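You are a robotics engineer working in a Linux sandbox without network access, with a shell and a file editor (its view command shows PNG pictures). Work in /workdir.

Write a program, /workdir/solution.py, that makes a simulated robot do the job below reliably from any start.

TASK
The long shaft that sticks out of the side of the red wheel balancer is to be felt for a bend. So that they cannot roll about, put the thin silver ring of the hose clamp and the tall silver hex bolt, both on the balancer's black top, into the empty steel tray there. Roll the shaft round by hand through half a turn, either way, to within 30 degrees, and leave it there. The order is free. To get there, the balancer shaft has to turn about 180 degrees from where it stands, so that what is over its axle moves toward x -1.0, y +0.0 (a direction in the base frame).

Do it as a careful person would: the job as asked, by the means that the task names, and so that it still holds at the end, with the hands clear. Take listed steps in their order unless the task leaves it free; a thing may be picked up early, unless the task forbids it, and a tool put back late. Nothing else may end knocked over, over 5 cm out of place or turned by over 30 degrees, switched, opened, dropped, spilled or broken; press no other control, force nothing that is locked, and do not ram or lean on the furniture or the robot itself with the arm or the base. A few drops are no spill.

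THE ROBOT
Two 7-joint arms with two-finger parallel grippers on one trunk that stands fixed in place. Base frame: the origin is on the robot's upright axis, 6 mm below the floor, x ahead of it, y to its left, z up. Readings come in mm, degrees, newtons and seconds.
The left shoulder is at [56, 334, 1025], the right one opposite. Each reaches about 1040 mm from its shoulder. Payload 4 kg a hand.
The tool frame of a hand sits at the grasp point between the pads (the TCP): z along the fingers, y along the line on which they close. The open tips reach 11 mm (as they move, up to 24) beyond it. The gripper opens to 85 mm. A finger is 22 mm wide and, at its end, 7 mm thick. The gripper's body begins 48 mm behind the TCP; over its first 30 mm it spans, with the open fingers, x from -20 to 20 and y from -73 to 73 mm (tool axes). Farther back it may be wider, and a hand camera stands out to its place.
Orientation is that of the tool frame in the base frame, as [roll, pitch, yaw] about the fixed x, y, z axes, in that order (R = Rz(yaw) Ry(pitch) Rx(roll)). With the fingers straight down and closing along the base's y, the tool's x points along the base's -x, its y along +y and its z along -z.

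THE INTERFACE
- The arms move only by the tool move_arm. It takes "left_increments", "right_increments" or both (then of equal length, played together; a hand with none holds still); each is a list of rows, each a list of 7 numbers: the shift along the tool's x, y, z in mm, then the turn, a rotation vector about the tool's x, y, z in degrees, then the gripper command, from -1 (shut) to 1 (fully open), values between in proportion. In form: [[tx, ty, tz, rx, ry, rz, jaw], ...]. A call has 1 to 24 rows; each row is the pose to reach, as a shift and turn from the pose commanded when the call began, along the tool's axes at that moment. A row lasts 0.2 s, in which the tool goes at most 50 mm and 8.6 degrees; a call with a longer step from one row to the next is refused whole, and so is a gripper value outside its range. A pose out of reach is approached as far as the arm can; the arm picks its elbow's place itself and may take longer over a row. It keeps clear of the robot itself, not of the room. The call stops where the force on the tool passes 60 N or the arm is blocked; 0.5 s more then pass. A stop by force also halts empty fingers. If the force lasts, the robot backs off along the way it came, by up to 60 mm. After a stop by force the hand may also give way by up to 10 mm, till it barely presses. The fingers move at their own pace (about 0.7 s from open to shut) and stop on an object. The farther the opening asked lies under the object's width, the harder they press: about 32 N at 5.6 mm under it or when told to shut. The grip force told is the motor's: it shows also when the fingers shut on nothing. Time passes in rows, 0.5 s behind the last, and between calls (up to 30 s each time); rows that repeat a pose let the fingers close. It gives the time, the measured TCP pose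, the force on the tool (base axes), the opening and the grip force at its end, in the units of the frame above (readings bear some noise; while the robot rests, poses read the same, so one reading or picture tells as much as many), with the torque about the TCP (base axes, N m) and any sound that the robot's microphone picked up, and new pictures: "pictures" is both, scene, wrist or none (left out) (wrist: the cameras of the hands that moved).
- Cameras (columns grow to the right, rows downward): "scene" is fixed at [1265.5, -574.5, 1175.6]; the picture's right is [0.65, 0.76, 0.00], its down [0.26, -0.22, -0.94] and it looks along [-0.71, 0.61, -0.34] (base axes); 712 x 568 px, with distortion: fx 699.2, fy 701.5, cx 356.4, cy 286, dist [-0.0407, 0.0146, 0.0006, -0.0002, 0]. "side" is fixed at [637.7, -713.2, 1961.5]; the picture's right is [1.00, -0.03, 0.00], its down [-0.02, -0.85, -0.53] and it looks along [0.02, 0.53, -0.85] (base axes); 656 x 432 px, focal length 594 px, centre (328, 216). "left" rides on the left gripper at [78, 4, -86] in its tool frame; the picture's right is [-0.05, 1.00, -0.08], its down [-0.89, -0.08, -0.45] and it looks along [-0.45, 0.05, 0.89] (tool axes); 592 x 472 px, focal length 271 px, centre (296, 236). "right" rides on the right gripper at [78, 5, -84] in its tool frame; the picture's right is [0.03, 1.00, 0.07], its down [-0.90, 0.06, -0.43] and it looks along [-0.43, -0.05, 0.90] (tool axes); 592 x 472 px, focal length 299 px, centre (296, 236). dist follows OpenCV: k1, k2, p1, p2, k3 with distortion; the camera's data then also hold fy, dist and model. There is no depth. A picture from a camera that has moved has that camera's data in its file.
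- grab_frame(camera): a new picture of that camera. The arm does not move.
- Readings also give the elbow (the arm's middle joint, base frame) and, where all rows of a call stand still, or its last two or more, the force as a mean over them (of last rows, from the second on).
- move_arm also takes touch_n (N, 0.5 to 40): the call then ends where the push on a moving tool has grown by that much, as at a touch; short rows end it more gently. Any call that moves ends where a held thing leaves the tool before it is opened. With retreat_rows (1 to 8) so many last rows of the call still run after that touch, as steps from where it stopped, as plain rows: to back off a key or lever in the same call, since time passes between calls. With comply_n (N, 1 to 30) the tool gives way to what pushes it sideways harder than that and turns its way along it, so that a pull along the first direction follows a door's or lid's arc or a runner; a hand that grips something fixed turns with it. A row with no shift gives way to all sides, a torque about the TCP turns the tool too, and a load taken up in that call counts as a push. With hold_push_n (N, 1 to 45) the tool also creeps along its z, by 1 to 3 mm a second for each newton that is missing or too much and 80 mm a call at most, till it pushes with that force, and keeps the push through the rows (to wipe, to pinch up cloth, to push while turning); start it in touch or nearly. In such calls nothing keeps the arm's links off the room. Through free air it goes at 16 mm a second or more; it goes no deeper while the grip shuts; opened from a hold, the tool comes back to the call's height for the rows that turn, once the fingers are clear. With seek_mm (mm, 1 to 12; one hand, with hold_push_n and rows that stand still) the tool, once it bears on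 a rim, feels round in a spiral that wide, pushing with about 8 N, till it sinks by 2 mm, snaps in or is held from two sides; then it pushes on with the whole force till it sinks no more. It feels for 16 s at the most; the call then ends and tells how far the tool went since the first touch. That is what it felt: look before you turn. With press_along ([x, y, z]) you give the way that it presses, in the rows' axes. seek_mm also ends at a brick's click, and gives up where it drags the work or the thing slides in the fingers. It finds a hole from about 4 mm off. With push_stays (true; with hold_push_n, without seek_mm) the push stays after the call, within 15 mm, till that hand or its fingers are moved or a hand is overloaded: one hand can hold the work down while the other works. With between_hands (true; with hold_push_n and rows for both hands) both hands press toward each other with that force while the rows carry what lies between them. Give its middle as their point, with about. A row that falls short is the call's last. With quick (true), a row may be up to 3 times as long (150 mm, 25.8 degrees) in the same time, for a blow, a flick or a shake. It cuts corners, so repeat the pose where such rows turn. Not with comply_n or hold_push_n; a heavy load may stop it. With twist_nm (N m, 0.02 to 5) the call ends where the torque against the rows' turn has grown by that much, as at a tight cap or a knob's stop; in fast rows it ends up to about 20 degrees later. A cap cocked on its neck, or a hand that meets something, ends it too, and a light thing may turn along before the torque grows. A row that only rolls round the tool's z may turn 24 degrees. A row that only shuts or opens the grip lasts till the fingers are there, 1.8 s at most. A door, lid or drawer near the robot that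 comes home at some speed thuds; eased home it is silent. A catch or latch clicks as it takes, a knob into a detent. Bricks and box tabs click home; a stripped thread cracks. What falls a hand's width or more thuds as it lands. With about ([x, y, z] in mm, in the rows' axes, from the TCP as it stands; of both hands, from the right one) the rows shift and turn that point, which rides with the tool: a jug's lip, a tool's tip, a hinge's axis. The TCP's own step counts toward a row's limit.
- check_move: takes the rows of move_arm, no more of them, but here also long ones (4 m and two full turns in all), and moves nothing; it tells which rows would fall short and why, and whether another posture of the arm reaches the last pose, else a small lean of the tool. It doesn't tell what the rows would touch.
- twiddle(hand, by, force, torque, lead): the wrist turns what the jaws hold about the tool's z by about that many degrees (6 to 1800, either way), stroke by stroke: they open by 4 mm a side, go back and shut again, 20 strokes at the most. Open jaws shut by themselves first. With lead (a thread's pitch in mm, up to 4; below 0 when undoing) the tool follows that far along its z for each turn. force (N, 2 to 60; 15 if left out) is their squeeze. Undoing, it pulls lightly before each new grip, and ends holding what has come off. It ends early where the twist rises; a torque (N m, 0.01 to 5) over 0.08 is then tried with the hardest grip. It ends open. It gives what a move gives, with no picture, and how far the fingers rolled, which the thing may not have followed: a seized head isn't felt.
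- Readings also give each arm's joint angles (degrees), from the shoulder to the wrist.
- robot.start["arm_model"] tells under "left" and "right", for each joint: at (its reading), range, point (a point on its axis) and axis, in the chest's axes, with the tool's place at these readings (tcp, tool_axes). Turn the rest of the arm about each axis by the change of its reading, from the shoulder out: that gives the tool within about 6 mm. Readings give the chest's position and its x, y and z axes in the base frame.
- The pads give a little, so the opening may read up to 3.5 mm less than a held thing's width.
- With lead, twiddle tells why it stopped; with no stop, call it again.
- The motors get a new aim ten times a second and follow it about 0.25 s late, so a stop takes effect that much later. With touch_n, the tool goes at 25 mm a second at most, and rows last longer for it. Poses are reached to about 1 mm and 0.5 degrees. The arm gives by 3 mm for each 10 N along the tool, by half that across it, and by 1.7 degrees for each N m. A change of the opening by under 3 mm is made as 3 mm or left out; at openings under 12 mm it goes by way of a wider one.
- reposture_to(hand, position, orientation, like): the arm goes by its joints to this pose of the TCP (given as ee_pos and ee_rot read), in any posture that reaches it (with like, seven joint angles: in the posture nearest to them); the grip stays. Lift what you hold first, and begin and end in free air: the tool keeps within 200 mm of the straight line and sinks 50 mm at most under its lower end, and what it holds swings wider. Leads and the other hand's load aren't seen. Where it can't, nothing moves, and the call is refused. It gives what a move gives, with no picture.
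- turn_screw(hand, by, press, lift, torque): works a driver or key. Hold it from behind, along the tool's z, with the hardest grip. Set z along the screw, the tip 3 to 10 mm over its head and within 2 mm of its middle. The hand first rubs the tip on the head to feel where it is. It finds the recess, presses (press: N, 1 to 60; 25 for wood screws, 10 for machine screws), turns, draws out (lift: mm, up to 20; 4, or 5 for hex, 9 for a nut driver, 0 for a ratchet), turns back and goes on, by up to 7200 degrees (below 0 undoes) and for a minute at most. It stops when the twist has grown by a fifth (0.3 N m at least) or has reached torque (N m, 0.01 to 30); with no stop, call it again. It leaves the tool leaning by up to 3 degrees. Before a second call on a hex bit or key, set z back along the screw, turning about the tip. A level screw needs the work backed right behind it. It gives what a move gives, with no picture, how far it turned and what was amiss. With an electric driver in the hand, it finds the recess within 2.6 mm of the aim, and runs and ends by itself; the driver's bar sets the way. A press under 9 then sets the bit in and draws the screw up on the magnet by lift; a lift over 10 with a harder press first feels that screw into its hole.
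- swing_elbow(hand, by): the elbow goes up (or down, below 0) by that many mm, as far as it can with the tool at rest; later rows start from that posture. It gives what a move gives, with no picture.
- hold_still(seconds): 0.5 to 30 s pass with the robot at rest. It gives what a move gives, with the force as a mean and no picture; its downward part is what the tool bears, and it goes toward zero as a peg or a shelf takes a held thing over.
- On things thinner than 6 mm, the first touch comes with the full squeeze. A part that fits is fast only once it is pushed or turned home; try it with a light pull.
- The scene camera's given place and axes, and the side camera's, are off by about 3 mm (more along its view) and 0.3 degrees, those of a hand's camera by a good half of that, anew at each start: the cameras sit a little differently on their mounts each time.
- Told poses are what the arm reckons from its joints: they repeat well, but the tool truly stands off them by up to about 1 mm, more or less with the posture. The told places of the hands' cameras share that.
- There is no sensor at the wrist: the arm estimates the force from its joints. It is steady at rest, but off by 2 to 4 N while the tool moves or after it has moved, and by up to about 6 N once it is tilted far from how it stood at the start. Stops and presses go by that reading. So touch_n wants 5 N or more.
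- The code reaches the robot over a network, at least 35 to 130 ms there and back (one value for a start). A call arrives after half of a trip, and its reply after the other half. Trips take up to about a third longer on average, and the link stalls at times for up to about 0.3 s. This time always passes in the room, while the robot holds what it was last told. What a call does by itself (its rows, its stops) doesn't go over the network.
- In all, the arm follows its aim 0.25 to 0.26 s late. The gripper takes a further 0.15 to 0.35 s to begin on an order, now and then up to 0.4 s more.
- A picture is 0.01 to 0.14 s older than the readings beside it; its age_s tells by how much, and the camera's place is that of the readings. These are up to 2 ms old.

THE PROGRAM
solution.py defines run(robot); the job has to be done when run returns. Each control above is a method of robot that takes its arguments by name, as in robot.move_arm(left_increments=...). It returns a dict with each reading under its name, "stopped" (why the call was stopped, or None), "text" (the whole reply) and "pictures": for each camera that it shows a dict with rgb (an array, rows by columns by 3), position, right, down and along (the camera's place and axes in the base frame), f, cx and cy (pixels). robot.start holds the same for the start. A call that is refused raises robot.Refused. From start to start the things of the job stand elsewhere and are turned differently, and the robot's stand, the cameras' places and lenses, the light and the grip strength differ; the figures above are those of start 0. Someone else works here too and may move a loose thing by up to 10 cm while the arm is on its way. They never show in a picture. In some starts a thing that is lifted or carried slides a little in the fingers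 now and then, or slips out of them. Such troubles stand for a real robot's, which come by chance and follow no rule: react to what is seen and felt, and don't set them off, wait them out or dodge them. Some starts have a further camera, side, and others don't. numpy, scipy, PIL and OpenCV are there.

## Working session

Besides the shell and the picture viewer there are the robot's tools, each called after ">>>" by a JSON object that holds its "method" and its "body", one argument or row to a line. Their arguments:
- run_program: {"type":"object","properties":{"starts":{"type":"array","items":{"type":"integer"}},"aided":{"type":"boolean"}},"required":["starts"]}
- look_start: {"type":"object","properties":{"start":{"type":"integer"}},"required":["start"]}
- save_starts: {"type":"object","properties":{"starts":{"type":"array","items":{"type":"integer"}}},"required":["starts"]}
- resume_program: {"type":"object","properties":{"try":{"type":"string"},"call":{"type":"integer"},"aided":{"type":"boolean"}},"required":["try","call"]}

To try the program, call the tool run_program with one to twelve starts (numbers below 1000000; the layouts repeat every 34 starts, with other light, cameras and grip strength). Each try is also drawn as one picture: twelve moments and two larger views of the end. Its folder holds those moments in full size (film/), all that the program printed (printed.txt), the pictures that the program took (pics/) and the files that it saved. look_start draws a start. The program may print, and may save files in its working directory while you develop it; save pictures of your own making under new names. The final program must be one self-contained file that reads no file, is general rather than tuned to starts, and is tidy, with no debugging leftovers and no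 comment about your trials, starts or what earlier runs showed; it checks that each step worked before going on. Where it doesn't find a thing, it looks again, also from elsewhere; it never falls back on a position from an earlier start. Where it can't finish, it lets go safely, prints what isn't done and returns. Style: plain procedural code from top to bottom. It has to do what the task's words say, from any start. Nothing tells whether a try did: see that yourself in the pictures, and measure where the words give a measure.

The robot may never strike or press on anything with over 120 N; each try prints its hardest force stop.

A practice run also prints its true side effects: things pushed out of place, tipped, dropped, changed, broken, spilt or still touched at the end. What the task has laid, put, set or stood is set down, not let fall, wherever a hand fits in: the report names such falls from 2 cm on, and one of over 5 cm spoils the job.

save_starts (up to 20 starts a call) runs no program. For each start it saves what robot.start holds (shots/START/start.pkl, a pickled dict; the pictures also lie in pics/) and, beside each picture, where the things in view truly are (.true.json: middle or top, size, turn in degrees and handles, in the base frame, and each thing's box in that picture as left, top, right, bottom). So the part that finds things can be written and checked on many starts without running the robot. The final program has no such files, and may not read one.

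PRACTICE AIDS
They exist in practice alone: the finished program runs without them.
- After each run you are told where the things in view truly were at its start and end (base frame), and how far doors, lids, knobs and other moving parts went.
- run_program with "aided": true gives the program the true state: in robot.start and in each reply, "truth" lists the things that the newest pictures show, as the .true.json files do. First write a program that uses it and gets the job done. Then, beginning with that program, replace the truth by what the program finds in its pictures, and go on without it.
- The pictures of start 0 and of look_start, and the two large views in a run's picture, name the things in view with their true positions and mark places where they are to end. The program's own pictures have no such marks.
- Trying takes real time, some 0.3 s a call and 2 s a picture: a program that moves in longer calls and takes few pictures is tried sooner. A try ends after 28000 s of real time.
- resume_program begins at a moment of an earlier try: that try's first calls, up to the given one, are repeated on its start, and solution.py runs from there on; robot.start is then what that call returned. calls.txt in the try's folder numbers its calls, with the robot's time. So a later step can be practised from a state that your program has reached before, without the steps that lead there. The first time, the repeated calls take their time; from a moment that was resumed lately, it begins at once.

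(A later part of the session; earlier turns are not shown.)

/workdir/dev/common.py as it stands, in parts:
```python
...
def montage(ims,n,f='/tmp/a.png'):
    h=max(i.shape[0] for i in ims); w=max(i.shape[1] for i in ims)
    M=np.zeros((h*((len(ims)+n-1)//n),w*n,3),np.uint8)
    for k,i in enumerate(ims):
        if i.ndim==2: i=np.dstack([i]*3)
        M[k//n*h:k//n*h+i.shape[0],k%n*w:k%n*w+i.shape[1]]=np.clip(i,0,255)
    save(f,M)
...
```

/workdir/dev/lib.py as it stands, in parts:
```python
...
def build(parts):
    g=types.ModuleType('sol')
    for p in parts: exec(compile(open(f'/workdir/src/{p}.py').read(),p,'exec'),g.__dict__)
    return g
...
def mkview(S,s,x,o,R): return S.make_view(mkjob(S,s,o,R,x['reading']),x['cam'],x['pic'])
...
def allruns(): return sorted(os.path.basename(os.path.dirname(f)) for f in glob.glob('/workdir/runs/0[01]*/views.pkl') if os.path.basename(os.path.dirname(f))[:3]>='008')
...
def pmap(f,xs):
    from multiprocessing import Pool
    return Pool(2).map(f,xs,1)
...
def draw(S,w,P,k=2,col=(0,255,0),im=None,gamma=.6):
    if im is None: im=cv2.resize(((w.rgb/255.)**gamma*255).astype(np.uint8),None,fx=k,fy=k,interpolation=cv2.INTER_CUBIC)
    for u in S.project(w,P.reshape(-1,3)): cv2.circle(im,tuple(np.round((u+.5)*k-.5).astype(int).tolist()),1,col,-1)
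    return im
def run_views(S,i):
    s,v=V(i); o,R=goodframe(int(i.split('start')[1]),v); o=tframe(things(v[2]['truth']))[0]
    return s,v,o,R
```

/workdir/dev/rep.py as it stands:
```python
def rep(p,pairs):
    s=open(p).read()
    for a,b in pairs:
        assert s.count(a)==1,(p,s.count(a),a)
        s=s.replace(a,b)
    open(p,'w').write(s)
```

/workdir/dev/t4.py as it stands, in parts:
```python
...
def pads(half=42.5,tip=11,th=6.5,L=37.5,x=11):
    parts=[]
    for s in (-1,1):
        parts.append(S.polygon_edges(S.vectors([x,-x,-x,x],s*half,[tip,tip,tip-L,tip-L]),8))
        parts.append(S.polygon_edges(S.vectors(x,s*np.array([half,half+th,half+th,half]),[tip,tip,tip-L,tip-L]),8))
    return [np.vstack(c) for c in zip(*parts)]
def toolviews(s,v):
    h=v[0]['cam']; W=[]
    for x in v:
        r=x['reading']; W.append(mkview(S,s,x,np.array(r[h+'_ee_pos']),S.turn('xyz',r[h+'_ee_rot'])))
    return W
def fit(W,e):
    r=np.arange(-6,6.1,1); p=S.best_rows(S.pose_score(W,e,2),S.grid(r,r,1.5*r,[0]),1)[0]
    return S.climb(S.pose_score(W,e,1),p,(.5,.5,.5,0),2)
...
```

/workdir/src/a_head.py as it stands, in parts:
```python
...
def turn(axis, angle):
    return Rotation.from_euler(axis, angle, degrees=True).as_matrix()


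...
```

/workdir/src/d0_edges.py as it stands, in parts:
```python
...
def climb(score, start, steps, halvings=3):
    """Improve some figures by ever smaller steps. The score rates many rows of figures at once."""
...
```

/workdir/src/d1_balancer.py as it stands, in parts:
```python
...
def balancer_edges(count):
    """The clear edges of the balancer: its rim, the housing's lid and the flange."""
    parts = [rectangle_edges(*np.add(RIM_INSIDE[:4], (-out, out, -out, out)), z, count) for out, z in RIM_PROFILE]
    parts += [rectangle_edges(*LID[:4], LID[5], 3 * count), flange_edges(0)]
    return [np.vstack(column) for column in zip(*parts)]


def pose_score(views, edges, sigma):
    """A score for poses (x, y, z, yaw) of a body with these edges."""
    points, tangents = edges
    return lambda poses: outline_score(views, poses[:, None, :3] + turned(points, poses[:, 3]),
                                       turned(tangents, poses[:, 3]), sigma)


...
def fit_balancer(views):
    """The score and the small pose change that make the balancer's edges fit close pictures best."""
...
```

```bash
cd /workdir && cat src/e_handle.py src/f_shaft.py src/g_run.py src/z_dev.py
```

```text
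# ---------------------------------------------------------------- putting things away

def in_tray(tray, thing):
    if not (tray and thing):
        return False
    x, y, _ = np.abs((thing.place - tray.place) @ turn("z", tray.yaw))
    return x < tray.length / 2 and y < tray.width / 2


def low_grip(point, heading, tilt, width, opening, cost):
    """A grip on a flat thing: the pads' lowest corners end level with the point, just behind it."""
    axes = tool_axes(heading, tilt)
    corner = point - np.interp(tilt, (0, 15, 30, 55), (11, 9, 6, 2)) * level(heading)
    return SimpleNamespace(place=corner - axes @ (-11, 0, tip_reach(width)), axes=axes, heading=heading,
                           tilt=tilt, width=width, opening=opening, way_out=UP, low=True, cost=cost)


def possible_grips(thing, bearing):
    grips = []
    tilts = range(0, 66, 5)
    if thing.name == RING:
        screw = vectors(thing.radius + 8, np.linspace(-11, 11, 12), 0) @ turn("z", thing.yaw).T
        for heading in bearing + np.arange(-95, 96, 5):
            beside = screw[np.abs(screw @ level(heading)) < 17] @ level(heading + 90)
            near, far = beside.min(initial=-thing.radius), beside.max(initial=thing.radius)
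            middle = thing.place + (near + far) / 2 * level(heading + 90)
            toward_screw = abs(level(thing.yaw) @ level(heading + 90))
            on_screw = min(far - near - 2 * thing.radius, 4) / 4
            grips += [low_grip(middle, heading, tilt, far - near, round(far - near) + 16,
                               3 * toward_screw + on_screw * (4 + tilt / 3)) for tilt in tilts]
    elif thing.upright:
        for heading, tilt, (height, opening, cost) in product(bearing + np.arange(-90, 91, 10), tilts,
                                                              ((34, 40, 0), (43, 40, 3), (43, 26, 8))):
            axes = tool_axes(heading, tilt)
            pads = thing.place + height * UP
            grips.append(SimpleNamespace(place=pads - 8 * axes[:, 2], axes=axes, heading=heading, tilt=tilt,
                                         width=2 * BOLT_RADIUS, opening=opening, way_out=-axes[:, 2],
                                         low=False, cost=cost))
    else:
        for quarter, askew, tilt in product(range(4), (-12, 0, 12), tilts):
            heading = thing.yaw + 90 * quarter + askew
            width, opening, cost = (BOLT_LENGTH, 78, 6) if quarter % 2 else (2 * BOLT_RADIUS, 34, 0)
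            if abs(wrap(heading - bearing)) < 105:
                grips.append(low_grip(thing.place, heading, tilt, width, opening, cost + abs(askew) / 3))
    return grips


def choose_grip(job, hand, thing, grips, views):
    """The grip in easy reach that leaves the most room round the hand, here and in the tray, or None."""
    bearing = heading_of(thing.place - shoulder(job, hand))
    solids = obstacles(job, thing)
    bodies = {opening: hand_points(opening) for opening in {grip.opening for grip in grips}}
    for grip in grips:
        swing = abs(wrap(grip.heading - bearing))
        grip.cost += (max(awkwardness(job, hand, grip.place + lift * UP, grip.axes) for lift in (0, 70))
                      + abs(grip.tilt - 5) / 10 + swing / 40 + swing * grip.tilt / 500
                      + 6 * sum(abs(wrap(grip.heading - heading)) < 25 for heading in job.tried[thing.name]))
    best, best_merit = None, -np.inf
    for grip in sorted(grips, key=lambda grip: grip.cost):
        if 12 - grip.cost <= best_merit:
            break
        body = swept(bodies[grip.opening], [(grip.place, grip.axes)])
        room = min(clearance(body + shift, solids) for shift in (0, 25 * grip.way_out, 50 * grip.way_out, 70 * UP))
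        if room > 3:
            grip.merit = min(room, 12) - grip.cost - clutter(views, body[body[:, 2] < 18], thing)
            if grip.merit > best_merit and (grip.opening == 0 or plan_setting_down(job, hand, thing, grip)):
                best, best_merit = grip, grip.merit
    return best


def slide_clear(job, hand, ring, views):
    """Draw the ring out of a tight corner with the tips of the shut fingers. Tells whether there was a way."""
    solids = obstacles(job, ring)
    top = ring.place + RING_HEIGHT * UP
    bearing = heading_of(top - shoulder(job, hand))
    presses = [low_grip(top + 7 * level(heading), heading, tilt, 0, 0, 0)
               for heading, tilt in product(bearing + np.arange(-90, 91, 10), range(10, 66, 10))]
    press = choose_grip(job, hand, ring, presses, views)
    if not press or clearance(top, solids) > 60:
        return False
    options = []
    for shift in 35 * level(np.arange(0, 360, 15)):
        way = [(press.place + share * shift, press.axes) for share in np.linspace(0, 1, 18)]
        if clearance(swept(hand_points(0), way[::4]), solids) > 3 and clearance(top + shift / 3, solids) > ring.radius:
            ground = ring.place + shift + ring.radius * level(np.arange(0, 360, 10))
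            options.append((min(clearance(top + shift, solids), 70) - 2 * clutter(views, ground, ring)
                            - 2 * awkwardness(job, hand, *way[-1]), way))
    if not options:
        return False
    way = max(options, key=lambda option: option[0])[1]
    set_opening(job, hand, 0)
    travel(job, hand, press.place + 70 * UP, press.axes)
    if lower_to_touch(job, hand, 58, step=5) or not lower_to_touch(job, hand, 20):
        raise Trouble(f"the fingers did not come down on the {RING}")
    sunk = tool_pose(job, hand)[0] - press.place - 0.5 * UP
    follow(job, hand, [(place + sunk, axes) for place, axes in way], touch_n=20)
    rise(job, hand, 110)
    set_opening(job, hand, FULL_OPENING)
    return True


def plan_setting_down(job, hand, thing, grip):
    """A roomy spot on the tray's floor and the tool pose that stands the gripped thing on it, or None."""
    tray, solids = job.tray, obstacles(job, thing)
    body = hand_points(grip.opening)
    options = []
    for along, across, swing in product((-0.22, -0.11, 0, 0.11, 0.22), (-0.12, 0, 0.12), range(-60, 61, 20)):
        spot = tray.place + turn("z", tray.yaw) @ (along * tray.length, across * tray.width, TRAY_FLOOR)
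        axes = tool_axes(heading_of(spot - shoulder(job, hand)) + swing, grip.tilt)
        place = spot + axes @ grip.axes.T @ (grip.place - thing.place)
        cost = max(awkwardness(job, hand, place + lift * UP, axes) for lift in (0, 70))
        room = min(clearance(swept(body, [(place, axes)]), solids), clearance(spot, solids) - 30)
        if cost < np.inf and room > 3:
            merit = min(room, 22) - cost / 2 - abs(swing) / 20 + 20 * abs(along)
            options.append((merit - np.linalg.norm(spot - thing.place) / 200, spot, place, axes))
    return max(options, key=lambda option: option[0])[1:] if options else None


def holds(job, hand):
    """Whether something keeps the fingers from closing as far as they were asked to."""
    return grip_width(job, hand) > job.opening[hand] + 5


def check_hold(job, hand, thing):
    if not holds(job, hand):
        raise Trouble(f"the {thing.name} is not in the fingers")


def pick_up(job, hand, thing, grip):
    set_opening(job, hand, grip.opening)
    travel(job, hand, grip.place + 60 * grip.way_out, grip.axes)
    if has_moved(look(job, hand), thing):
        raise Trouble(f"the {thing.name} is no longer where it was")
    job.tried[thing.name].append(grip.heading)
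    if grip.low:
        growth = (tip_reach(grip.width) - tip_reach(grip.opening)) * -grip.axes[2, 2]
        if (lower_to_touch(job, hand, 44, step=5) or not lower_to_touch(job, hand, 26 + growth)
                or tool_pose(job, hand)[0][2] > grip.place[2] - growth + 6):
            raise Trouble(f"the fingers did not come down beside the {thing.name}")
        felt = tool_pose(job, hand)[0][2] + growth - grip.place[2]
        thing.place[2] += felt
        grip.place[2] += felt + 0.3
        move(job, hand, grip.place + 2 * UP, grip.axes, step=5)
        move(job, hand, grip.place, grip.axes, step=5)
    elif follow(job, hand, between(tool_pose(job, hand), (grip.place, grip.axes), eased(12)), touch_n=8):
        raise Trouble(f"the fingers did not come down beside the {thing.name}")
    set_opening(job, hand, 0)
    check_hold(job, hand, thing)
    job.tried[thing.name].clear()
    outside = thing.place + surface_points(thing_box(thing), 8) @ turn("z", thing.yaw).T
    thing.in_hand = (outside - grip.place) @ grip.axes


def carry_to_tray(job, hand, thing, grip):
    """Carry the held thing just over the tray's wall and lower it to the floor. Returns its spot."""
    spot, place, axes = plan_setting_down(job, hand, thing, grip)
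    move(job, hand, grip.place + CARRY_HEIGHT * UP, grip.axes, step=15)
    check_hold(job, hand, thing)
    travel(job, hand, place + (CARRY_HEIGHT - TRAY_FLOOR) * UP, axes, load=thing)
    check_hold(job, hand, thing)
    if has_moved(look(job, hand), job.tray):
        raise Trouble("the tray is no longer where it was")
    if lower_to_touch(job, hand, CARRY_HEIGHT - 28, step=4) or not lower_to_touch(job, hand, 42):
        raise Trouble(f"the {thing.name} did not come down on the tray's floor")
    return spot


def put_back(job, hand, thing, grip):
    """Lower the held thing to where it was taken from or, failing that, to what is under it."""
    with suppress(Trouble):
        height = grip.place[2] + CARRY_HEIGHT + 20
        rise(job, hand, height)
        travel(job, hand, vectors(*grip.place[:2], height), grip.axes, load=thing)
    lower_to_touch(job, hand, tool_pose(job, hand)[0][2], step=2)


def put_away(job, name):
    hand = nearest_hand(job, job.things[name].place)
    for last in (False, False, True):
        expected = job.things[name].place
        views = look_closely(job, hand, expected)
        thing = find_thing(job, views, name, near=expected)
        if not thing:
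            raise Trouble(f"the {name} is no longer where it was")
        job.things[name] = thing
        if in_tray(job.tray, thing):
            return
        if np.linalg.norm(thing.place - expected) > 45 and not last:
            continue
        grip = choose_grip(job, hand, thing, possible_grips(thing, heading_of(expected - shoulder(job, hand))), views)
        if last or name != RING or (grip and grip.merit > 1) or not slide_clear(job, hand, thing, views):
            break
    if not grip:
        raise Trouble(f"there is no room to grip the {name}")
    log('#', name, vars(grip))
    pick_up(job, hand, thing, grip)
    try:
        thing.place = carry_to_tray(job, hand, thing, grip)
    except Trouble:
        if holds(job, hand):
            put_back(job, hand, thing, grip)
        raise
    finally:
        set_opening(job, hand, grip.opening)
    rise(job, hand, 105)
    set_opening(job, hand, FULL_OPENING)
    if not in_tray(job.tray, find_thing(job, look_closely(job, hand, thing.place), name, near=thing.place)):
        raise Trouble(f"the {name} is not seen in the tray")


def take_stock(job, attempt):
    """Find the tray and both things, from other places at each attempt. Returns the names of those not in the tray."""
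    offset = min(attempt, 1) * 35 * level(130 * attempt)[:2]
    views = survey(job, WHOLE_TOP + offset)
    job.tray = find_tray(job, views)
    if not job.tray:
        raise Trouble("the tray is not seen")
    job.things = {name: find_thing(job, views, name) for name in (RING, BOLT)}
    return [name for name, thing in job.things.items() if not in_tray(job.tray, thing)]


def put_things_away(job):
    """Go on until both things have been seen in the tray. Returns the names of those that are not."""
    loose, failures = [RING, BOLT], []
    for attempt in range(8):
        try:
            loose = take_stock(job, attempt)
            for name in sorted(loose, key=failures.count):
                if job.things[name]:
                    failures.append(name)
                    put_away(job, name)
                    loose.remove(failures.pop())
        except Trouble as trouble:
            print(f"Looking again, since {trouble}.")
            for hand in HANDS:
                withdraw(job, hand)
        if not loose:
            break
    return loose


# ---------------------------------------------------------------- rolling the shaft

def look_at_shaft(job, hand):
    """Picture the shaft from the front and from the back."""
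    return [view for x in (-80, 70)
            for view in look_at(job, hand, vectors(0, -120, SHAFT_Z), vectors(x, -120, 130))]


def look_at_flange(job, hand):
    return look_at(job, hand, vectors(0, -20, SHAFT_Z), vectors(30, -195, 130))


def shaft_pose(shaft, tilt, lean, back=-5.0):
    """The tool pose on the shaft, or this far back from it, with the wrist leaning to the front."""
    axes = shaft.axes @ turn("y", -lean) @ tool_axes(-90, tilt)
    return shaft.place + shaft.axes @ (0, SHAFT_GRIP_Y, SHAFT_Z) - back * axes[:, 2], axes


def plan_strokes(job, shaft):
    """The hand, its tilt along the shaft and its first lean that keep the arm at ease all through a stroke."""
    options = []
    for hand, tilt, first in product(HANDS, range(-20, 36, 5), (0, 10, 20)):
        cost = max(awkwardness(job, hand, *shaft_pose(shaft, tilt, lean, back))
                   for lean, back in product(np.linspace(first, first + STROKE, 9), (-5, 50)))
        options.append((cost + first / 6 - tilt / 30, hand, tilt, first))
    cost, hand, tilt, first = min(options)
    if cost == np.inf:
        raise Trouble("the shaft is out of reach")
    return hand, tilt, first


def stroke(job, shaft, angle):
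    """Grip the shaft from above, roll its top toward the front by this angle, and let go."""
    hand, tilt, first = plan_strokes(job, shaft)
    begin = first + max(-angle, 0)
    job.opening[hand] = 60
    travel(job, hand, *shaft_pose(shaft, tilt, begin, 60))
    raise_elbow(job, hand)
    try:
        if follow(job, hand, between(tool_pose(job, hand), shaft_pose(shaft, tilt, begin), eased(12)), touch_n=10):
            raise Trouble("the fingers did not come down beside the shaft")
        set_opening(job, hand, 0)
        if abs(grip_width(job, hand) - 2 * SHAFT_RADIUS) > 6:
            raise Trouble("the shaft is not in the fingers")
        before = tool_pose(job, hand)[1]
        stopped = follow(job, hand, [shaft_pose(shaft, tilt, begin + share * angle) for share in eased(abs(angle) / 5)])
        job.rolled -= Rotation.from_matrix(tool_pose(job, hand)[1] @ before.T).as_rotvec(degrees=True)[1]
        if stopped:
            raise Trouble(f"the {hand} arm {stopped}")
    finally:
        set_opening(job, hand, 60)
        place, axes = tool_pose(job, hand)
        move(job, hand, place - 65 * axes[:, 2], axes, step=15)


def roll_shaft(job):
    """Roll the shaft stroke by stroke until the marks on its flange show half a turn. Tells whether they do."""
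    hand = take_turn(job, plan_strokes(job, solid(SHAFT))[0])
    log('#', plan_strokes(job, solid(SHAFT)))
    withdraw(job, hand)
    views = look_at_shaft(job, hand)
    first_views = look_at_flange(job, hand)
    shaft = find_shaft(views + first_views)
    for _ in range(4):
        missing = 1.03 * (180 - job.rolled)
        count = int(np.ceil(abs(missing) / STROKE))
        try:
            for _ in range(count):
                stroke(job, shaft, missing / count)
        except Trouble as trouble:
            print(f"Looking again, since {trouble}.")
        withdraw(job, hand)
        views = look_at_flange(job, hand)
        withdraw(job, hand)
        seen = measure_roll(shaft, first_views, views, job.rolled)
        log('# rolled', job.rolled, seen)
        if seen is not None:
            job.rolled = seen
        if abs(job.rolled - 180) < 12:
            return True
    return False


def run(robot):
    job = SimpleNamespace(robot=robot, reading=robot.start, origin=np.zeros(3), axes=np.eye(3),
                          opening=dict.fromkeys(HANDS, FULL_OPENING), tray=None, things={},
                          tried={RING: [], BOLT: []}, rolled=0.0)
    for hand in HANDS:
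        park(job, hand)
    find_balancer(job)
    loose = put_things_away(job)
    if loose: print(loose)
    if not roll_shaft(job): print('not rolled')


import pickle as _pk, time as _time
DEV = {'truth': None, 'views': []}
def log(*a):
    with open('log.txt', 'a') as f, np.printoptions(precision=1, suppress=True, linewidth=200): print(*a, file=f)
class _Spy:
    def __init__(s, r): s.r = r; s.start = r.start; s.Refused = r.Refused; s.n = 0; s.last = r.start; s.see(r.start)
    def see(s, g):
        t = g.get('truth')
        if t: DEV['truth'] = t['things'] if isinstance(t, dict) else t
    def __getattr__(s, name):
        def call(**k):
            import sys
            who = []; f = sys._getframe(1)
            while f and f.f_code.co_name != 'run': who.append(f.f_code.co_name); f = f.f_back
            who = '<'.join(who)
            try: g = getattr(s.r, name)(**k)
            except s.r.Refused as e: log('REFUSED', name, who, e); raise
            s.n += 1; s.see(g)
            if name == 'grab_frame':
                p = dict(g['pictures'][k['camera']]); p['rgb'] = cv2.imencode('.png', p['rgb'])[1]
                job = DEV.get('job')
                DEV['views'].append(dict(n=s.n, who=who, cam=k['camera'], pic=p, reading={a: b for a, b in s.last.items() if a not in ('pictures', 'arm_model')}, truth=g.get('truth'), frame=job and (job.origin, job.axes)))
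                log(s.n, 'PIC', k['camera'], who, [(x['name'][-5:], x['centre'], x.get('now', x.get('tilt'))) for x in DEV['truth'] or [] if x['name'][-4:] in ('lamp', 'tray', 'bolt', 'haft')])
            elif name != 'check_move':
                s.last = g; h = k.get('hand') or ('left' if 'left_increments' in k else 'right')
                extra = [l for l in g['text'].split('\n') if not l.startswith(('left', 'right', 'chest', 'time_s'))]
                log(s.n, g['time_s'], h[0], who.replace('follow<', ''), g[h + '_ee_pos'], 'F', g[h + '_wrist_force'], 'w', g[h + '_gripper_width'], g[h + '_grip_force'], 'q', [round(a) for a in g[h + '_joint angles']], 'elbY', round(((g[h + '_elbow'] - DEV['job'].origin) @ DEV['job'].axes)[1]), (g['stopped'] or '')[:90], [e for e in extra if 'leant' in e] or '')
            return g
        return call
_run = run
_park = park
def park(job, hand):
    DEV['job'] = job
    return _park(job, hand)
def run(robot):
    t = _time.process_time()
    try: _run(_Spy(robot))
    finally:
        log('cpu', _time.process_time() - t)
        _pk.dump((robot.start, DEV['views']), open('views.pkl', 'wb'))
```

```bash
cd /workdir && cat dev/lib.py dev/common.py dev/t1.py dev/t2.py dev/t4.py dev/fl.py dev/L.sh; ls dev runs | head -120
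```

```text
from common import *
import types,sys
def build(parts):
    g=types.ModuleType('sol')
    for p in parts: exec(compile(open(f'/workdir/src/{p}.py').read(),p,'exec'),g.__dict__)
    return g
def things(t): return t['things'] if isinstance(t,dict) else t
def mkjob(S,s,o,R,reading=None):
    return S.SimpleNamespace(robot=S.SimpleNamespace(start=s),reading=reading or s,origin=o,axes=R,opening={'left':85.,'right':85.},things={},tray=None)
def mkview(S,s,x,o,R): return S.make_view(mkjob(S,s,o,R,x['reading']),x['cam'],x['pic'])
def goodframe(i,v):
    o,R=tframe(load(i%34)[1])
    for x in v:
        for t in things(x['truth'] or []):
            if 'spin' in t['name']:
                d=np.array(t['centre'])-o; a=np.arctan2(d[1],d[0])-np.arctan2(539.5,365)
                return o,np.array([[np.cos(a),-np.sin(a),0],[np.sin(a),np.cos(a),0],[0,0,1]])
    return o,R
def allruns(): return sorted(os.path.basename(os.path.dirname(f)) for f in glob.glob('/workdir/runs/0[01]*/views.pkl') if os.path.basename(os.path.dirname(f))[:3]>='008')
def show(r,n):
    for k in range(0,len(r),n): print(*r[k:k+n])
def pmap(f,xs):
    from multiprocessing import Pool
    return Pool(2).map(f,xs,1)
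import time
cv2.setNumThreads(1)
def draw(S,w,P,k=2,col=(0,255,0),im=None,gamma=.6):
    if im is None: im=cv2.resize(((w.rgb/255.)**gamma*255).astype(np.uint8),None,fx=k,fy=k,interpolation=cv2.INTER_CUBIC)
    for u in S.project(w,P.reshape(-1,3)): cv2.circle(im,tuple(np.round((u+.5)*k-.5).astype(int).tolist()),1,col,-1)
    return im
def run_views(S,i):
    s,v=V(i); o,R=goodframe(int(i.split('start')[1]),v); o=tframe(things(v[2]['truth']))[0]
    return s,v,o,R
import pickle,json,glob,os,numpy as np
def load(i):
    s=pickle.load(open(f'/workdir/shots/{i}/start.pkl','rb'))
    th=[]
    for f in glob.glob(f'/workdir/shots/{i}/pics/*.true.json'):
        for x in json.load(open(f))['things']:
            if not any(y['name']==x['name'] and y['centre']==x['centre'] for y in th): th.append(x)
    return s,th
def get(th,n): return [x for x in th if n in x['name']][0]
def tframe(th):
    sh=get(th,'shaft'); a=np.array(sh['axis']); a/=np.linalg.norm(a)
    Y=-a; X=np.cross(Y,[0,0,1]); R=np.c_[X,Y,[0,0,1]]
    o=np.array(sh['pivot']); o[2]+=87
    return o,R
def starts(): return sorted(int(x) for x in os.listdir('/workdir/shots'))
import cv2
def project(p,P):
    d=np.asarray(P,float)-p['position']
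    z=d@p['along']; x=d@p['right']/z; y=d@p['down']/z
    if p.get('dist') is not None:
        k1,k2,p1,p2,k3=p['dist']; r2=x*x+y*y; g=1+k1*r2+k2*r2*r2+k3*r2**3
        x,y=x*g+2*p1*x*y+p2*(r2+2*x*x), y*g+p1*(r2+2*y*y)+2*p2*x*y
    return np.stack([p['cx']+p['f']*x,p['cy']+p.get('fy',p['f'])*y],-1),z
def ortho(p,o,R,xr,yr,z,res,off=-0.5):
    X,Y=np.meshgrid(np.arange(xr[0],xr[1],res),np.arange(yr[1],yr[0],-res))
    P=np.stack([X,Y,X*0+z],-1)@R.T+o
    uv,zz=project(p,P); uv=(uv+off).astype(np.float32); uv[zz<=0]=-100
    return cv2.remap(p['rgb'],uv[...,0],uv[...,1],cv2.INTER_LINEAR)
def save(n,im): cv2.imwrite(n,np.ascontiguousarray(np.clip(im,0,255).astype(np.uint8)[...,::-1]) if im.ndim==3 else np.clip(im,0,255).astype(np.uint8))
from scipy.optimize import least_squares
def tri(obs,x0=(100,400,0)):
    r=least_squares(lambda X:np.concatenate([project(p,R@X+o)[0]-np.array(uv) for p,o,R,uv in obs]),x0)
    return r.x.round(1),np.abs(r.fun).max().round(1)
def views(d): return pickle.load(open(f'/workdir/runs/{d}/views.pkl','rb'))
def montage(ims,n,f='/tmp/a.png'):
    h=max(i.shape[0] for i in ims); w=max(i.shape[1] for i in ims)
    M=np.zeros((h*((len(ims)+n-1)//n),w*n,3),np.uint8)
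    for k,i in enumerate(ims):
        if i.ndim==2: i=np.dstack([i]*3)
        M[k//n*h:k//n*h+i.shape[0],k%n*w:k%n*w+i.shape[1]]=np.clip(i,0,255)
    save(f,M)
def V(d):
    s,v=views(d)
    for x in v: x['pic']['rgb']=cv2.imdecode(x['pic']['rgb'],1)
    return s,v
from lib import *
S=build(['a_head','b_move','d0_edges','d1_balancer'])
def one(i):
    if isinstance(i,str):
        s,v=V(i); o,R=goodframe(int(i.split('start')[1]),v); o=tframe(things(v[2]['truth']))[0]; W=[mkview(S,s,x,np.zeros(3),np.eye(3)) for x in v[:3]]; i=i[9:]
    else:
        s,th=load(i); o,R=tframe(th); job=mkjob(S,s,np.zeros(3),np.eye(3)); W=[S.make_view(job,c,s['pictures'][c]) for c in ('scene','left','right')]
    T=np.r_[o,S.heading_of(R[:,0])]; t=time.time()
    g=S.search_balancer(W)
    return '%s %.3f %s %.0fs |'%(i,g[0],(g[1]-T).round().astype(int),time.time()-t)
if __name__=='__main__':
    show(pmap(one,allruns()+starts()),4)
    A=np.array([load(i)[0][h+'_elbow'] for i in starts() for h in ('left','right')]); print(A.min(0),A.max(0))
    A=np.array([load(i)[0][h+'_ee_pos'] for i in starts() for h in ('left','right')]); print(A.min(0),A.max(0))
from lib import *
S=build(['a_head','b_move','d0_edges','d1_balancer'])
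def one(i):
    s,v=V(i); o,R=goodframe(int(i.split('start')[1]),v); o=tframe(things(v[2]['truth']))[0]
    rng=np.random.default_rng(len(v)); o2=o+rng.uniform(-9,9,3); R2=R@S.turn('z',rng.uniform(-1,1))
    W=[mkview(S,s,x,o2,R2) for x in v[3:10]]; out=i[9:]
    for n in (7,):
        t=time.time(); sc,p=S.fit_balancer(W[:n]); o3=o2+R2@p[:3]; R3=R2@S.turn('z',p[3]); m=np.array([0,490,0])
        out+=' %.2f %s %.1f'%(sc,((o3+R3@m-o-R@m)@R).round().astype(int),S.heading_of(R3[:,0])-S.heading_of(R[:,0]))
    return out+' %.0fs |'%(time.time()-t)
if __name__=='__main__': show(pmap(one,allruns()),4)
from lib import *
S=build(['a_head','b_move','d0_edges','d1_balancer'])
def pads(half=42.5,tip=11,th=6.5,L=37.5,x=11):
    parts=[]
    for s in (-1,1):
        parts.append(S.polygon_edges(S.vectors([x,-x,-x,x],s*half,[tip,tip,tip-L,tip-L]),8))
        parts.append(S.polygon_edges(S.vectors(x,s*np.array([half,half+th,half+th,half]),[tip,tip,tip-L,tip-L]),8))
    return [np.vstack(c) for c in zip(*parts)]
def toolviews(s,v):
    h=v[0]['cam']; W=[]
    for x in v:
        r=x['reading']; W.append(mkview(S,s,x,np.array(r[h+'_ee_pos']),S.turn('xyz',r[h+'_ee_rot'])))
    return W
def fit(W,e):
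    r=np.arange(-6,6.1,1); p=S.best_rows(S.pose_score(W,e,2),S.grid(r,r,1.5*r,[0]),1)[0]
    return S.climb(S.pose_score(W,e,1),p,(.5,.5,.5,0),2)
def one(i):
    s,v,o,R=run_views(S,i); W=toolviews(s,v[3:10]); sc,c=fit(W,pads()); out=[]
    for k in (0,1):
        B=[mkview(S,s,x,o,R) for x in v[3:10]]
        for b,w in zip(B,W): b.eye=b.eye-k*b.axes@w.axes.T@c[:3]
        sc2,p=S.fit_balancer(B); m=np.array([0,490,0]); out+=[sc2,*(p[:3]+S.turn('z',p[3])@m-m)]
    return [int(i[9:]),sc,*c[:3],*out]
if __name__=='__main__':
    np.set_printoptions(precision=2,suppress=True,linewidth=150)
    A=np.array(pmap(one,allruns())); print(A); print(A.mean(0)); print(A.std(0))
    s,v,o,R=run_views(S,'009_start102'); W=toolviews(s,v[3:10]); c=fit(W,pads())[1]
    save('/tmp/a.png',draw(S,W[4],pads()[0]+c[:3],3)[750:1200,250:1550])
from lib import *
S=build(['a_head','b_move','d0_edges'])
def pat(w,y):
    r,a=np.meshgrid(np.arange(52,80,1.),np.radians(np.arange(0,360,.5)),indexing='ij')
    P=S.vectors(-r*np.sin(a),y,-87+r*np.cos(a)); uv=S.project(w,P)
    e=(w.eye-(0,0,-87))*(1,0,1); e/=np.linalg.norm(e)
    g=S.sample(np.log(w.rgb.mean(2).astype(np.float32)+15),uv); m=S.sample(w.clear,uv)*(((P-(0,0,-87))@e)/r>-.88)
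    d=g-S.blur(g,4); d/=np.sqrt(S.blur(d*d,8)+1e-4)
    return d*m
for i in (13,0,7):
    s,v=V(f'005_start{i}'); o,R=goodframe(i,v); v=[x for x in v if 'shaft' in x['who']]
    W=[mkview(S,s,x,o,R) for x in v]
    for k in range(2,len(W)):
      out=[]
      for y in range(-8,9):
        a,b=pat(W[k%2],y),pat(W[k],y); c=np.fft.irfft((np.fft.rfft(b)*np.conj(np.fft.rfft(a))).sum(0))/np.sqrt((a*a).sum()*(b*b).sum())
        j=c.argmax(); c2=np.roll(c,-j)[10:-10]; out.append((c[j].round(2),y,j/2,c2.max().round(2)))
      print(i,k,get(things(v[k]['truth']),'shaft')['now'],*max(out))
grep -v PIC /workdir/runs/$1/log.txt | sed -E 's/<put_things_away|<take_stock|<put_away|<roll_shaft|<survey|<look_closely//g; s/, / /g; s/look_at_shaft/LS/; s/carry_to_tray/carry/; s/\["stopped.*got"/[/; s/: the force on the tool changed.*got//' | grep -E '^[0-9]|^REF|^#'
dev:
B.sh
L.sh
common.py
fl.py
lib.py
overlay.py
rep.py
sp.py
t1.py
t2.py
t3.py
t4.py
wr.py
xsec.py

runs:
003_start0
003_start13
003_start2
004_start0
004_start2
004_start25
004_start33
004_start7
004_start8
005_start0
005_start13
005_start2
005_start7
006_start13
006_start16
006_start2
006_start24
006_start25
006_start29
006_start33
006_start7
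007_start41
008_start70
008_start75
008_start84
008_start92
008_start97
009_start102
009_start103
009_start104
009_start105
009_start106
009_start107
009_start108
009_start109
009_start110
009_start111
009_start126
009_start135
010_start105
010_start108
010_start115
010_start120
010_start127
010_start129
010_start132
010_start134
```

```bash
cd /workdir/dev && export OMP_NUM_THREADS=1 && cat > v1.py <<'E'
from lib import *
S=build(['a_head','b_move','d0_edges','d1_balancer'])
s,v,o,R=run_views(S,sys.argv[1])
for k,x in enumerate(v): print(k,x['cam'],x['who'].split('<')[1:3],end='; ')
ks=[int(a) for a in sys.argv[2:]]
montage([((v[k]['pic']['rgb']/255.)**.7*255) for k in ks],3)
E
python3 v1.py 009_start102 3 4 5 6 7 8 9 10 13
```

```text
0 left ['find_balancer']; 1 right ['find_balancer']; 2 scene ['find_balancer']; 3 left ['look_at', 'survey']; 4 left ['look_at', 'survey']; 5 left ['look_at', 'survey']; 6 left ['look_at', 'survey']; 7 left ['look_at', 'survey']; 8 left ['look_at', 'survey']; 9 left ['look_at', 'survey']; 10 left ['look_at', 'look_closely']; 11 left ['look_at', 'look_closely']; 12 left ['look_at', 'look_closely']; 13 left ['pick_up', 'put_away']; 14 left ['carry_to_tray', 'put_away']; 15 left ['look_at', 'look_closely']; 16 left ['look_at', 'look_closely']; 17 left ['look_at', 'look_closely']; 18 left ['look_at', 'look_closely']; 19 left ['look_at', 'look_closely']; 20 left ['look_at', 'look_closely']; 21 left ['pick_up', 'put_away']; 22 left ['carry_to_tray', 'put_away']; 23 left ['look_at', 'look_closely']; 24 left ['look_at', 'look_closely']; 25 left ['look_at', 'look_closely']; 26 right ['look_at', 'look_at_shaft']; 27 right ['look_at', 'look_at_shaft']; 28 right ['look_at', 'look_at_flange']; 29 right ['look_at', 'look_at_flange']; 
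```

View /tmp/a.png

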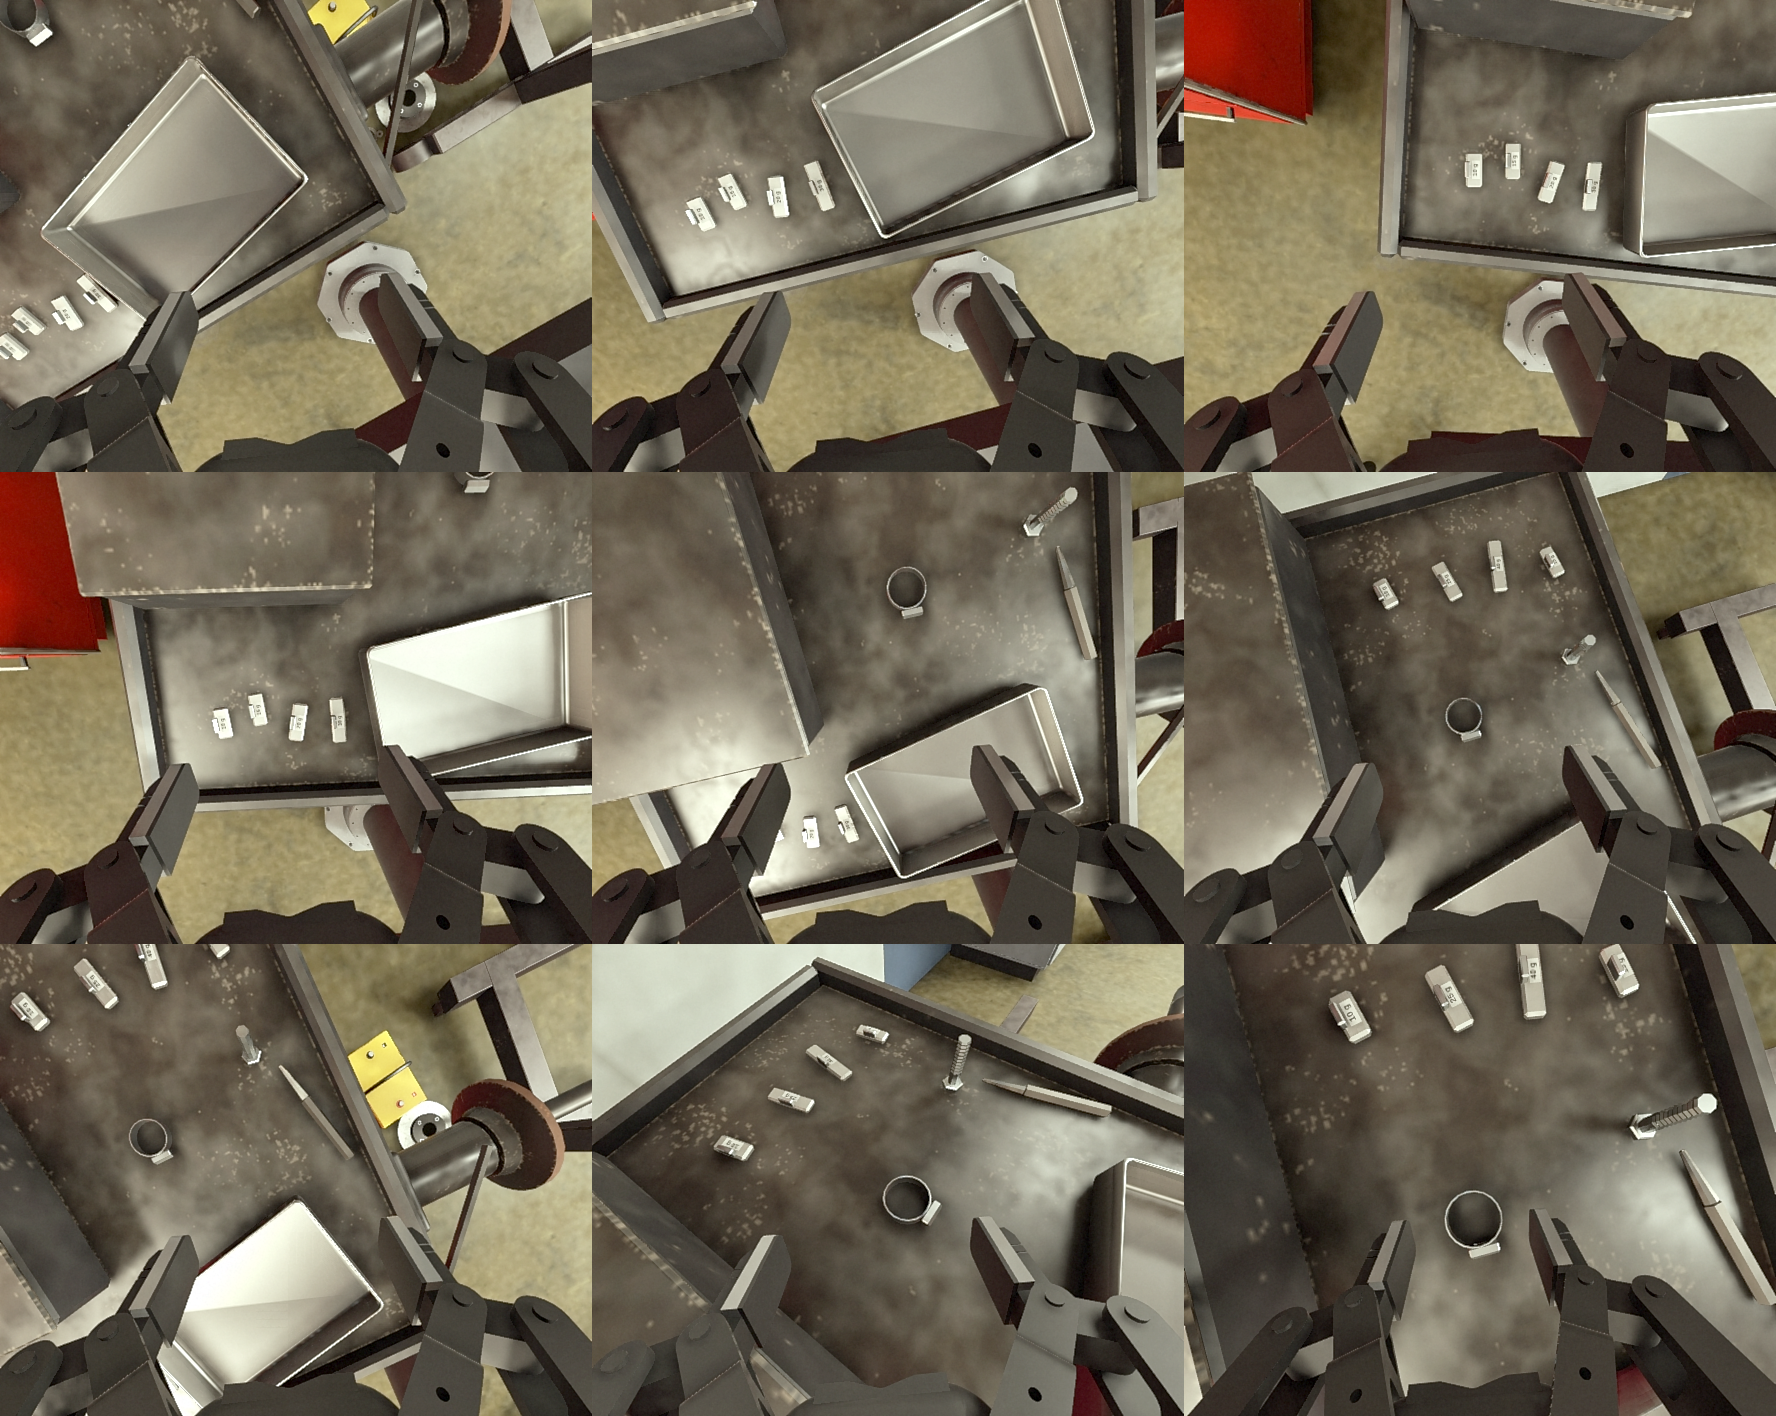

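```bash
cd /workdir/dev && export OMP_NUM_THREADS=1 && python3 - <<'E'
from rep import rep
rep('t4.py',[("    return W\ndef fit(W,e):\n","    for w in W: w.clear[:]=1\n    return W\ndef fit(W,e):\n")])
E
python3 t4.py
```

```text
[[ 70.     0.42   3.75   1.75  -3.75   0.55   4.     0.     5.     0.58   1.01   0.5    0.  ]
 [ 75.     0.36  -0.88   1.5   -1.5    0.47   0.53  -1.     2.     0.47   1.5    0.5    1.  ]
 [ 84.     0.38   1.    -0.25  -3.12   0.48   2.5    6.    -4.     0.48   1.99   5.5   -7.  ]
 [ 92.     0.38   3.     1.12  -4.25   0.47   4.     0.     5.     0.47   1.97   0.5    0.  ]
 [ 97.     0.39   1.38  -0.88   1.12   0.48   2.93   0.51   0.     0.48   0.95   0.51   0.5 ]
 [102.     0.41   2.12  -0.25  -4.38   0.51   0.49   2.     6.     0.51  -0.53   1.5    1.  ]
 [103.     0.44   0.5    0.75  -0.38   0.54   0.51   1.     0.5    0.55   0.47   1.5    0.  ]
 [104.     0.39   2.     0.88  -3.5    0.51   2.49   0.5    5.5    0.52   1.5    1.     2.  ]
 [105.     0.44  -0.75   0.38  -0.38   0.54  -1.04   2.01  -0.5    0.54  -0.04   2.01  -0.5 ]
 [106.     0.38  -0.5    1.88  -1.62   0.51  -0.5    0.5    1.5    0.51   0.47   2.     0.  ]
 [107.     0.4   -0.88   0.    -0.38   0.47  -0.01   3.     0.5    0.47   0.97   2.5    0.5 ]
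 [108.     0.42   1.38   0.88  -0.38   0.51   1.99   0.5    1.5    0.51   1.     1.5    0.5 ]
 [109.     0.36   0.38   1.38  -2.25   0.45  -1.5   -1.5    1.5    0.46  -1.49   0.    -0.5 ]
 [110.     0.41   1.25   2.25  -2.88   0.53  -0.01   0.5    2.5    0.52  -0.03   2.5   -0.5 ]
 [111.     0.34   0.25  -1.12   0.5    0.43  -0.03   1.5   -0.5    0.45  -0.51   0.5    0.  ]
 [126.     0.41   0.12  -0.88   0.     0.53   0.49   2.5   -1.     0.54   0.49   2.    -0.5 ]
 [135.     0.35   0.5    1.12   1.25   0.44   1.01  -0.    -2.     0.45   0.03   1.     0.  ]
 [105.     0.44  -0.75   0.25  -0.5    0.54  -1.53   2.    -1.     0.54  -0.53   2.    -1.  ]
 [108.     0.41   1.12   0.62  -0.25   0.51   2.     0.5    1.     0.51   1.     1.5    0.5 ]
 [115.     0.36   2.5    0.5   -0.62   0.47   2.01   2.     1.5    0.49   0.     2.     0.  ]
 [120.     0.41  -1.38  -0.88  -1.62   0.5    0.47   4.     2.     0.5    1.99   2.5    1.  ]
 [127.     0.38  -2.12   0.25   1.12   0.48  -1.54   2.    -1.     0.49  -0.01   2.5    1.  ]
 [129.     0.39  -0.62   2.5    2.12   0.47   0.01  -0.5   -2.     0.47   0.5    2.     0.  ]
 [132.     0.4   -3.12   0.62   1.12   0.54  -2.51   1.    -2.     0.55  -0.01   1.     0.5 ]
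 [134.     0.44   0.25   0.5    1.12   0.56   1.46   0.5   -0.5    0.56   0.96   1.     0.5 ]]
[108.56   0.4    0.42   0.59  -0.94   0.5    0.73   1.18   0.86   0.5    0.55   1.6   -0.04]
[16.6   0.03  1.57  0.96  1.84  0.04  1.68  1.57  2.48  0.04  0.86  1.09  1.56]
```

View /tmp/a.png

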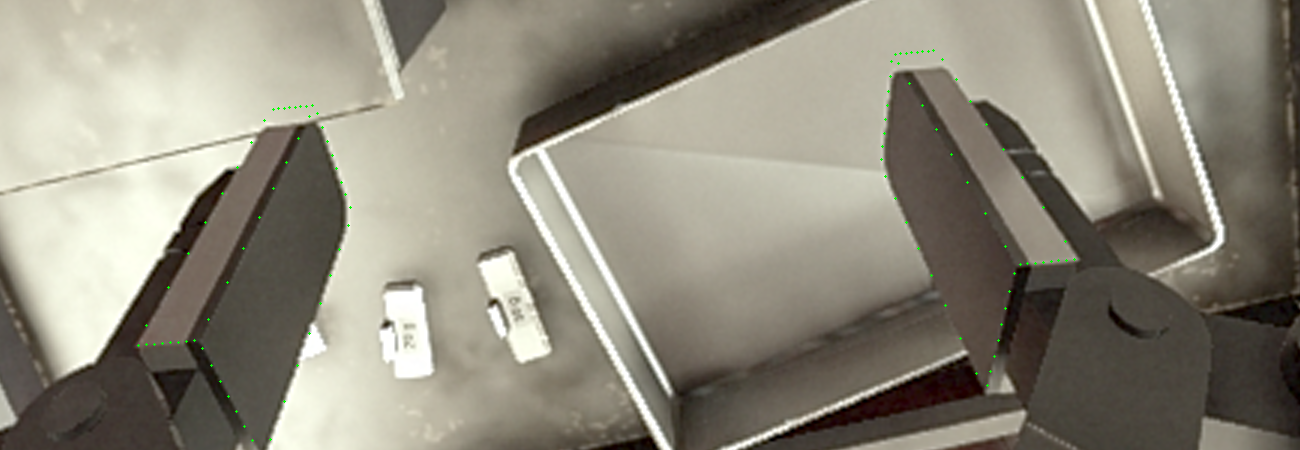

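```bash
cd /workdir/dev && export OMP_NUM_THREADS=1 && cat > t5.py <<'E'
from t4 import *
def one(i):
    s,v,o,R=run_views(S,i); h=v[3]['cam']; c=fit(toolviews(s,v[3:10]),pads())[1]
    x0=dict(reading=s,cam=h,pic=s['pictures'][h]); x1=[x for x in v[:2] if x['cam']==h][0]
    out=[int(i[9:]),s[h+'_gripper_width']]
    for xs in ([x0],[x1],[x0,x1]):
        sc,d=fit(toolviews(s,xs),pads()); out+=[sc,*(d-c)[:3]]
    return out
np.set_printoptions(precision=2,suppress=True,linewidth=150)
A=np.array(pmap(one,allruns())); print(A); print(A.mean(0)); print(A.std(0))
s,v,o,R=run_views(S,'008_start84'); W=[mkview(S,s,x,o,R) for x in v[3:10]]
e=S.balancer_edges(12); f=S.pose_score(W,e,1); print(S.climb(f,np.zeros(4),(1,1,1,.12),1),S.fit_balancer(W))
p=S.fit_balancer(W)[1]
montage([draw(S,W[k],p[:3]+S.balancer_edges(40)[0]@S.turn('z',p[3]).T,1.5) for k in (0,2,4,5)],2)
E
python3 t5.py
```

```text
[[ 70.    85.2    0.46  -0.38  -0.62  -0.38   0.4    0.     0.     0.12   0.39   0.12  -0.38  -0.38]
 [ 75.    85.     0.35   0.25   0.38  -3.75   0.39  -0.12  -0.25   0.     0.35  -0.12   0.    -3.5 ]
 [ 84.    85.1    0.45   0.62   0.12  -0.25   0.41   0.     0.     3.38   0.4    0.25   0.     3.38]
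 [ 92.    85.2    0.41   0.38   0.5   -3.88   0.4   -0.12  -0.5    0.38   0.37   0.    -0.12  -3.5 ]
 [ 97.    85.2    0.39  -0.12  -0.25  -0.25   0.39  -0.12   0.25   0.12   0.36   0.12   0.12  -0.25]
 [102.    85.1    0.35   1.25   0.62  -1.5    0.44  -0.12   0.38  -0.25   0.39   0.     0.38  -0.25]
 [103.    85.3    0.37   0.25   0.38  -3.88   0.45  -0.38   0.25  -3.62   0.4   -0.25   0.25  -3.62]
 [104.    85.2    0.42  -0.12  -0.38  -0.38   0.38   0.12   0.    -0.12   0.39   0.    -0.25  -0.38]
 [105.    85.1    0.42   1.25   0.12  -1.12   0.49   0.12   0.25   0.25   0.44   0.38   0.25   0.12]
 [106.    85.2    0.36   0.12   0.     0.25   0.44  -0.38   0.     0.12   0.38  -0.12   0.     0.25]
 [107.    85.3    0.36   0.25   0.25  -0.25   0.39  -0.12   0.     0.25   0.36   0.12   0.12  -0.12]
 [108.    85.1    0.48  -0.5    0.     0.12   0.41  -0.25  -0.12   0.12   0.44  -0.38  -0.12   0.  ]
 [109.    85.1    0.4    0.5   -0.38  -0.25   0.42  -0.12  -0.12   0.75   0.4    0.    -0.12   0.5 ]
 [110.    85.1    0.43  -0.12  -0.62   0.12   0.5   -0.5   -0.12   0.25   0.45  -0.38  -0.25   0.12]
 [111.    85.3    0.33   1.5    0.     0.12   0.41  -0.38   0.    -3.25   0.35  -0.12   0.     0.12]
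 [126.    85.3    0.36   0.62   0.12   0.25   0.45   0.12   0.25   0.     0.39   0.25   0.25   0.12]
 [135.    85.2    0.38   0.5    0.25  -0.75   0.4    0.    -0.12   0.25   0.38   0.25  -0.12   0.  ]
 [105.    85.1    0.42   1.25   0.25  -1.     0.49   0.12   0.38   0.38   0.44   0.38   0.38   0.25]
 [108.    85.1    0.48  -0.25   0.25   0.     0.41   0.     0.12   0.     0.44  -0.12   0.12  -0.12]
 [115.    85.2    0.41  -0.25  -0.12  -2.75   0.38   0.    -0.75   0.5    0.37  -0.25  -0.5    0.5 ]
 [120.    85.3    0.4    0.5   -0.12  -4.12   0.46  -0.38  -0.12  -2.75   0.41   0.12   0.    -3.5 ]
 [127.    85.3    0.38   0.12  -0.38  -3.5    0.37  -0.12  -0.12  -0.38   0.35   0.    -0.25  -0.25]
 [129.    85.3    0.36   1.     0.25  -0.88   0.46   0.     0.     0.12   0.4    0.12   0.     0.  ]
 [132.    85.3    0.31   0.62   0.12  -3.5    0.46   0.    -0.5    0.38   0.37  -0.38  -0.38  -2.5 ]
 [134.    85.2    0.46   0.75   0.12  -0.25   0.48  -0.12  -0.25   0.     0.44   0.38   0.    -0.12]]
[108.56  85.19   0.4    0.4    0.04  -1.27   0.43  -0.11  -0.04  -0.12   0.39   0.01  -0.03  -0.53]
[16.6   0.09  0.04  0.54  0.32  1.54  0.04  0.17  0.27  1.33  0.03  0.23  0.23  1.57]
(np.float64(0.47356272531833005), array([ 0.5 ,  0.  ,  1.5 , -0.24])) (np.float64(0.47608151363693707), array([-0.17,  6.01, -4.  , -0.31]))
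```

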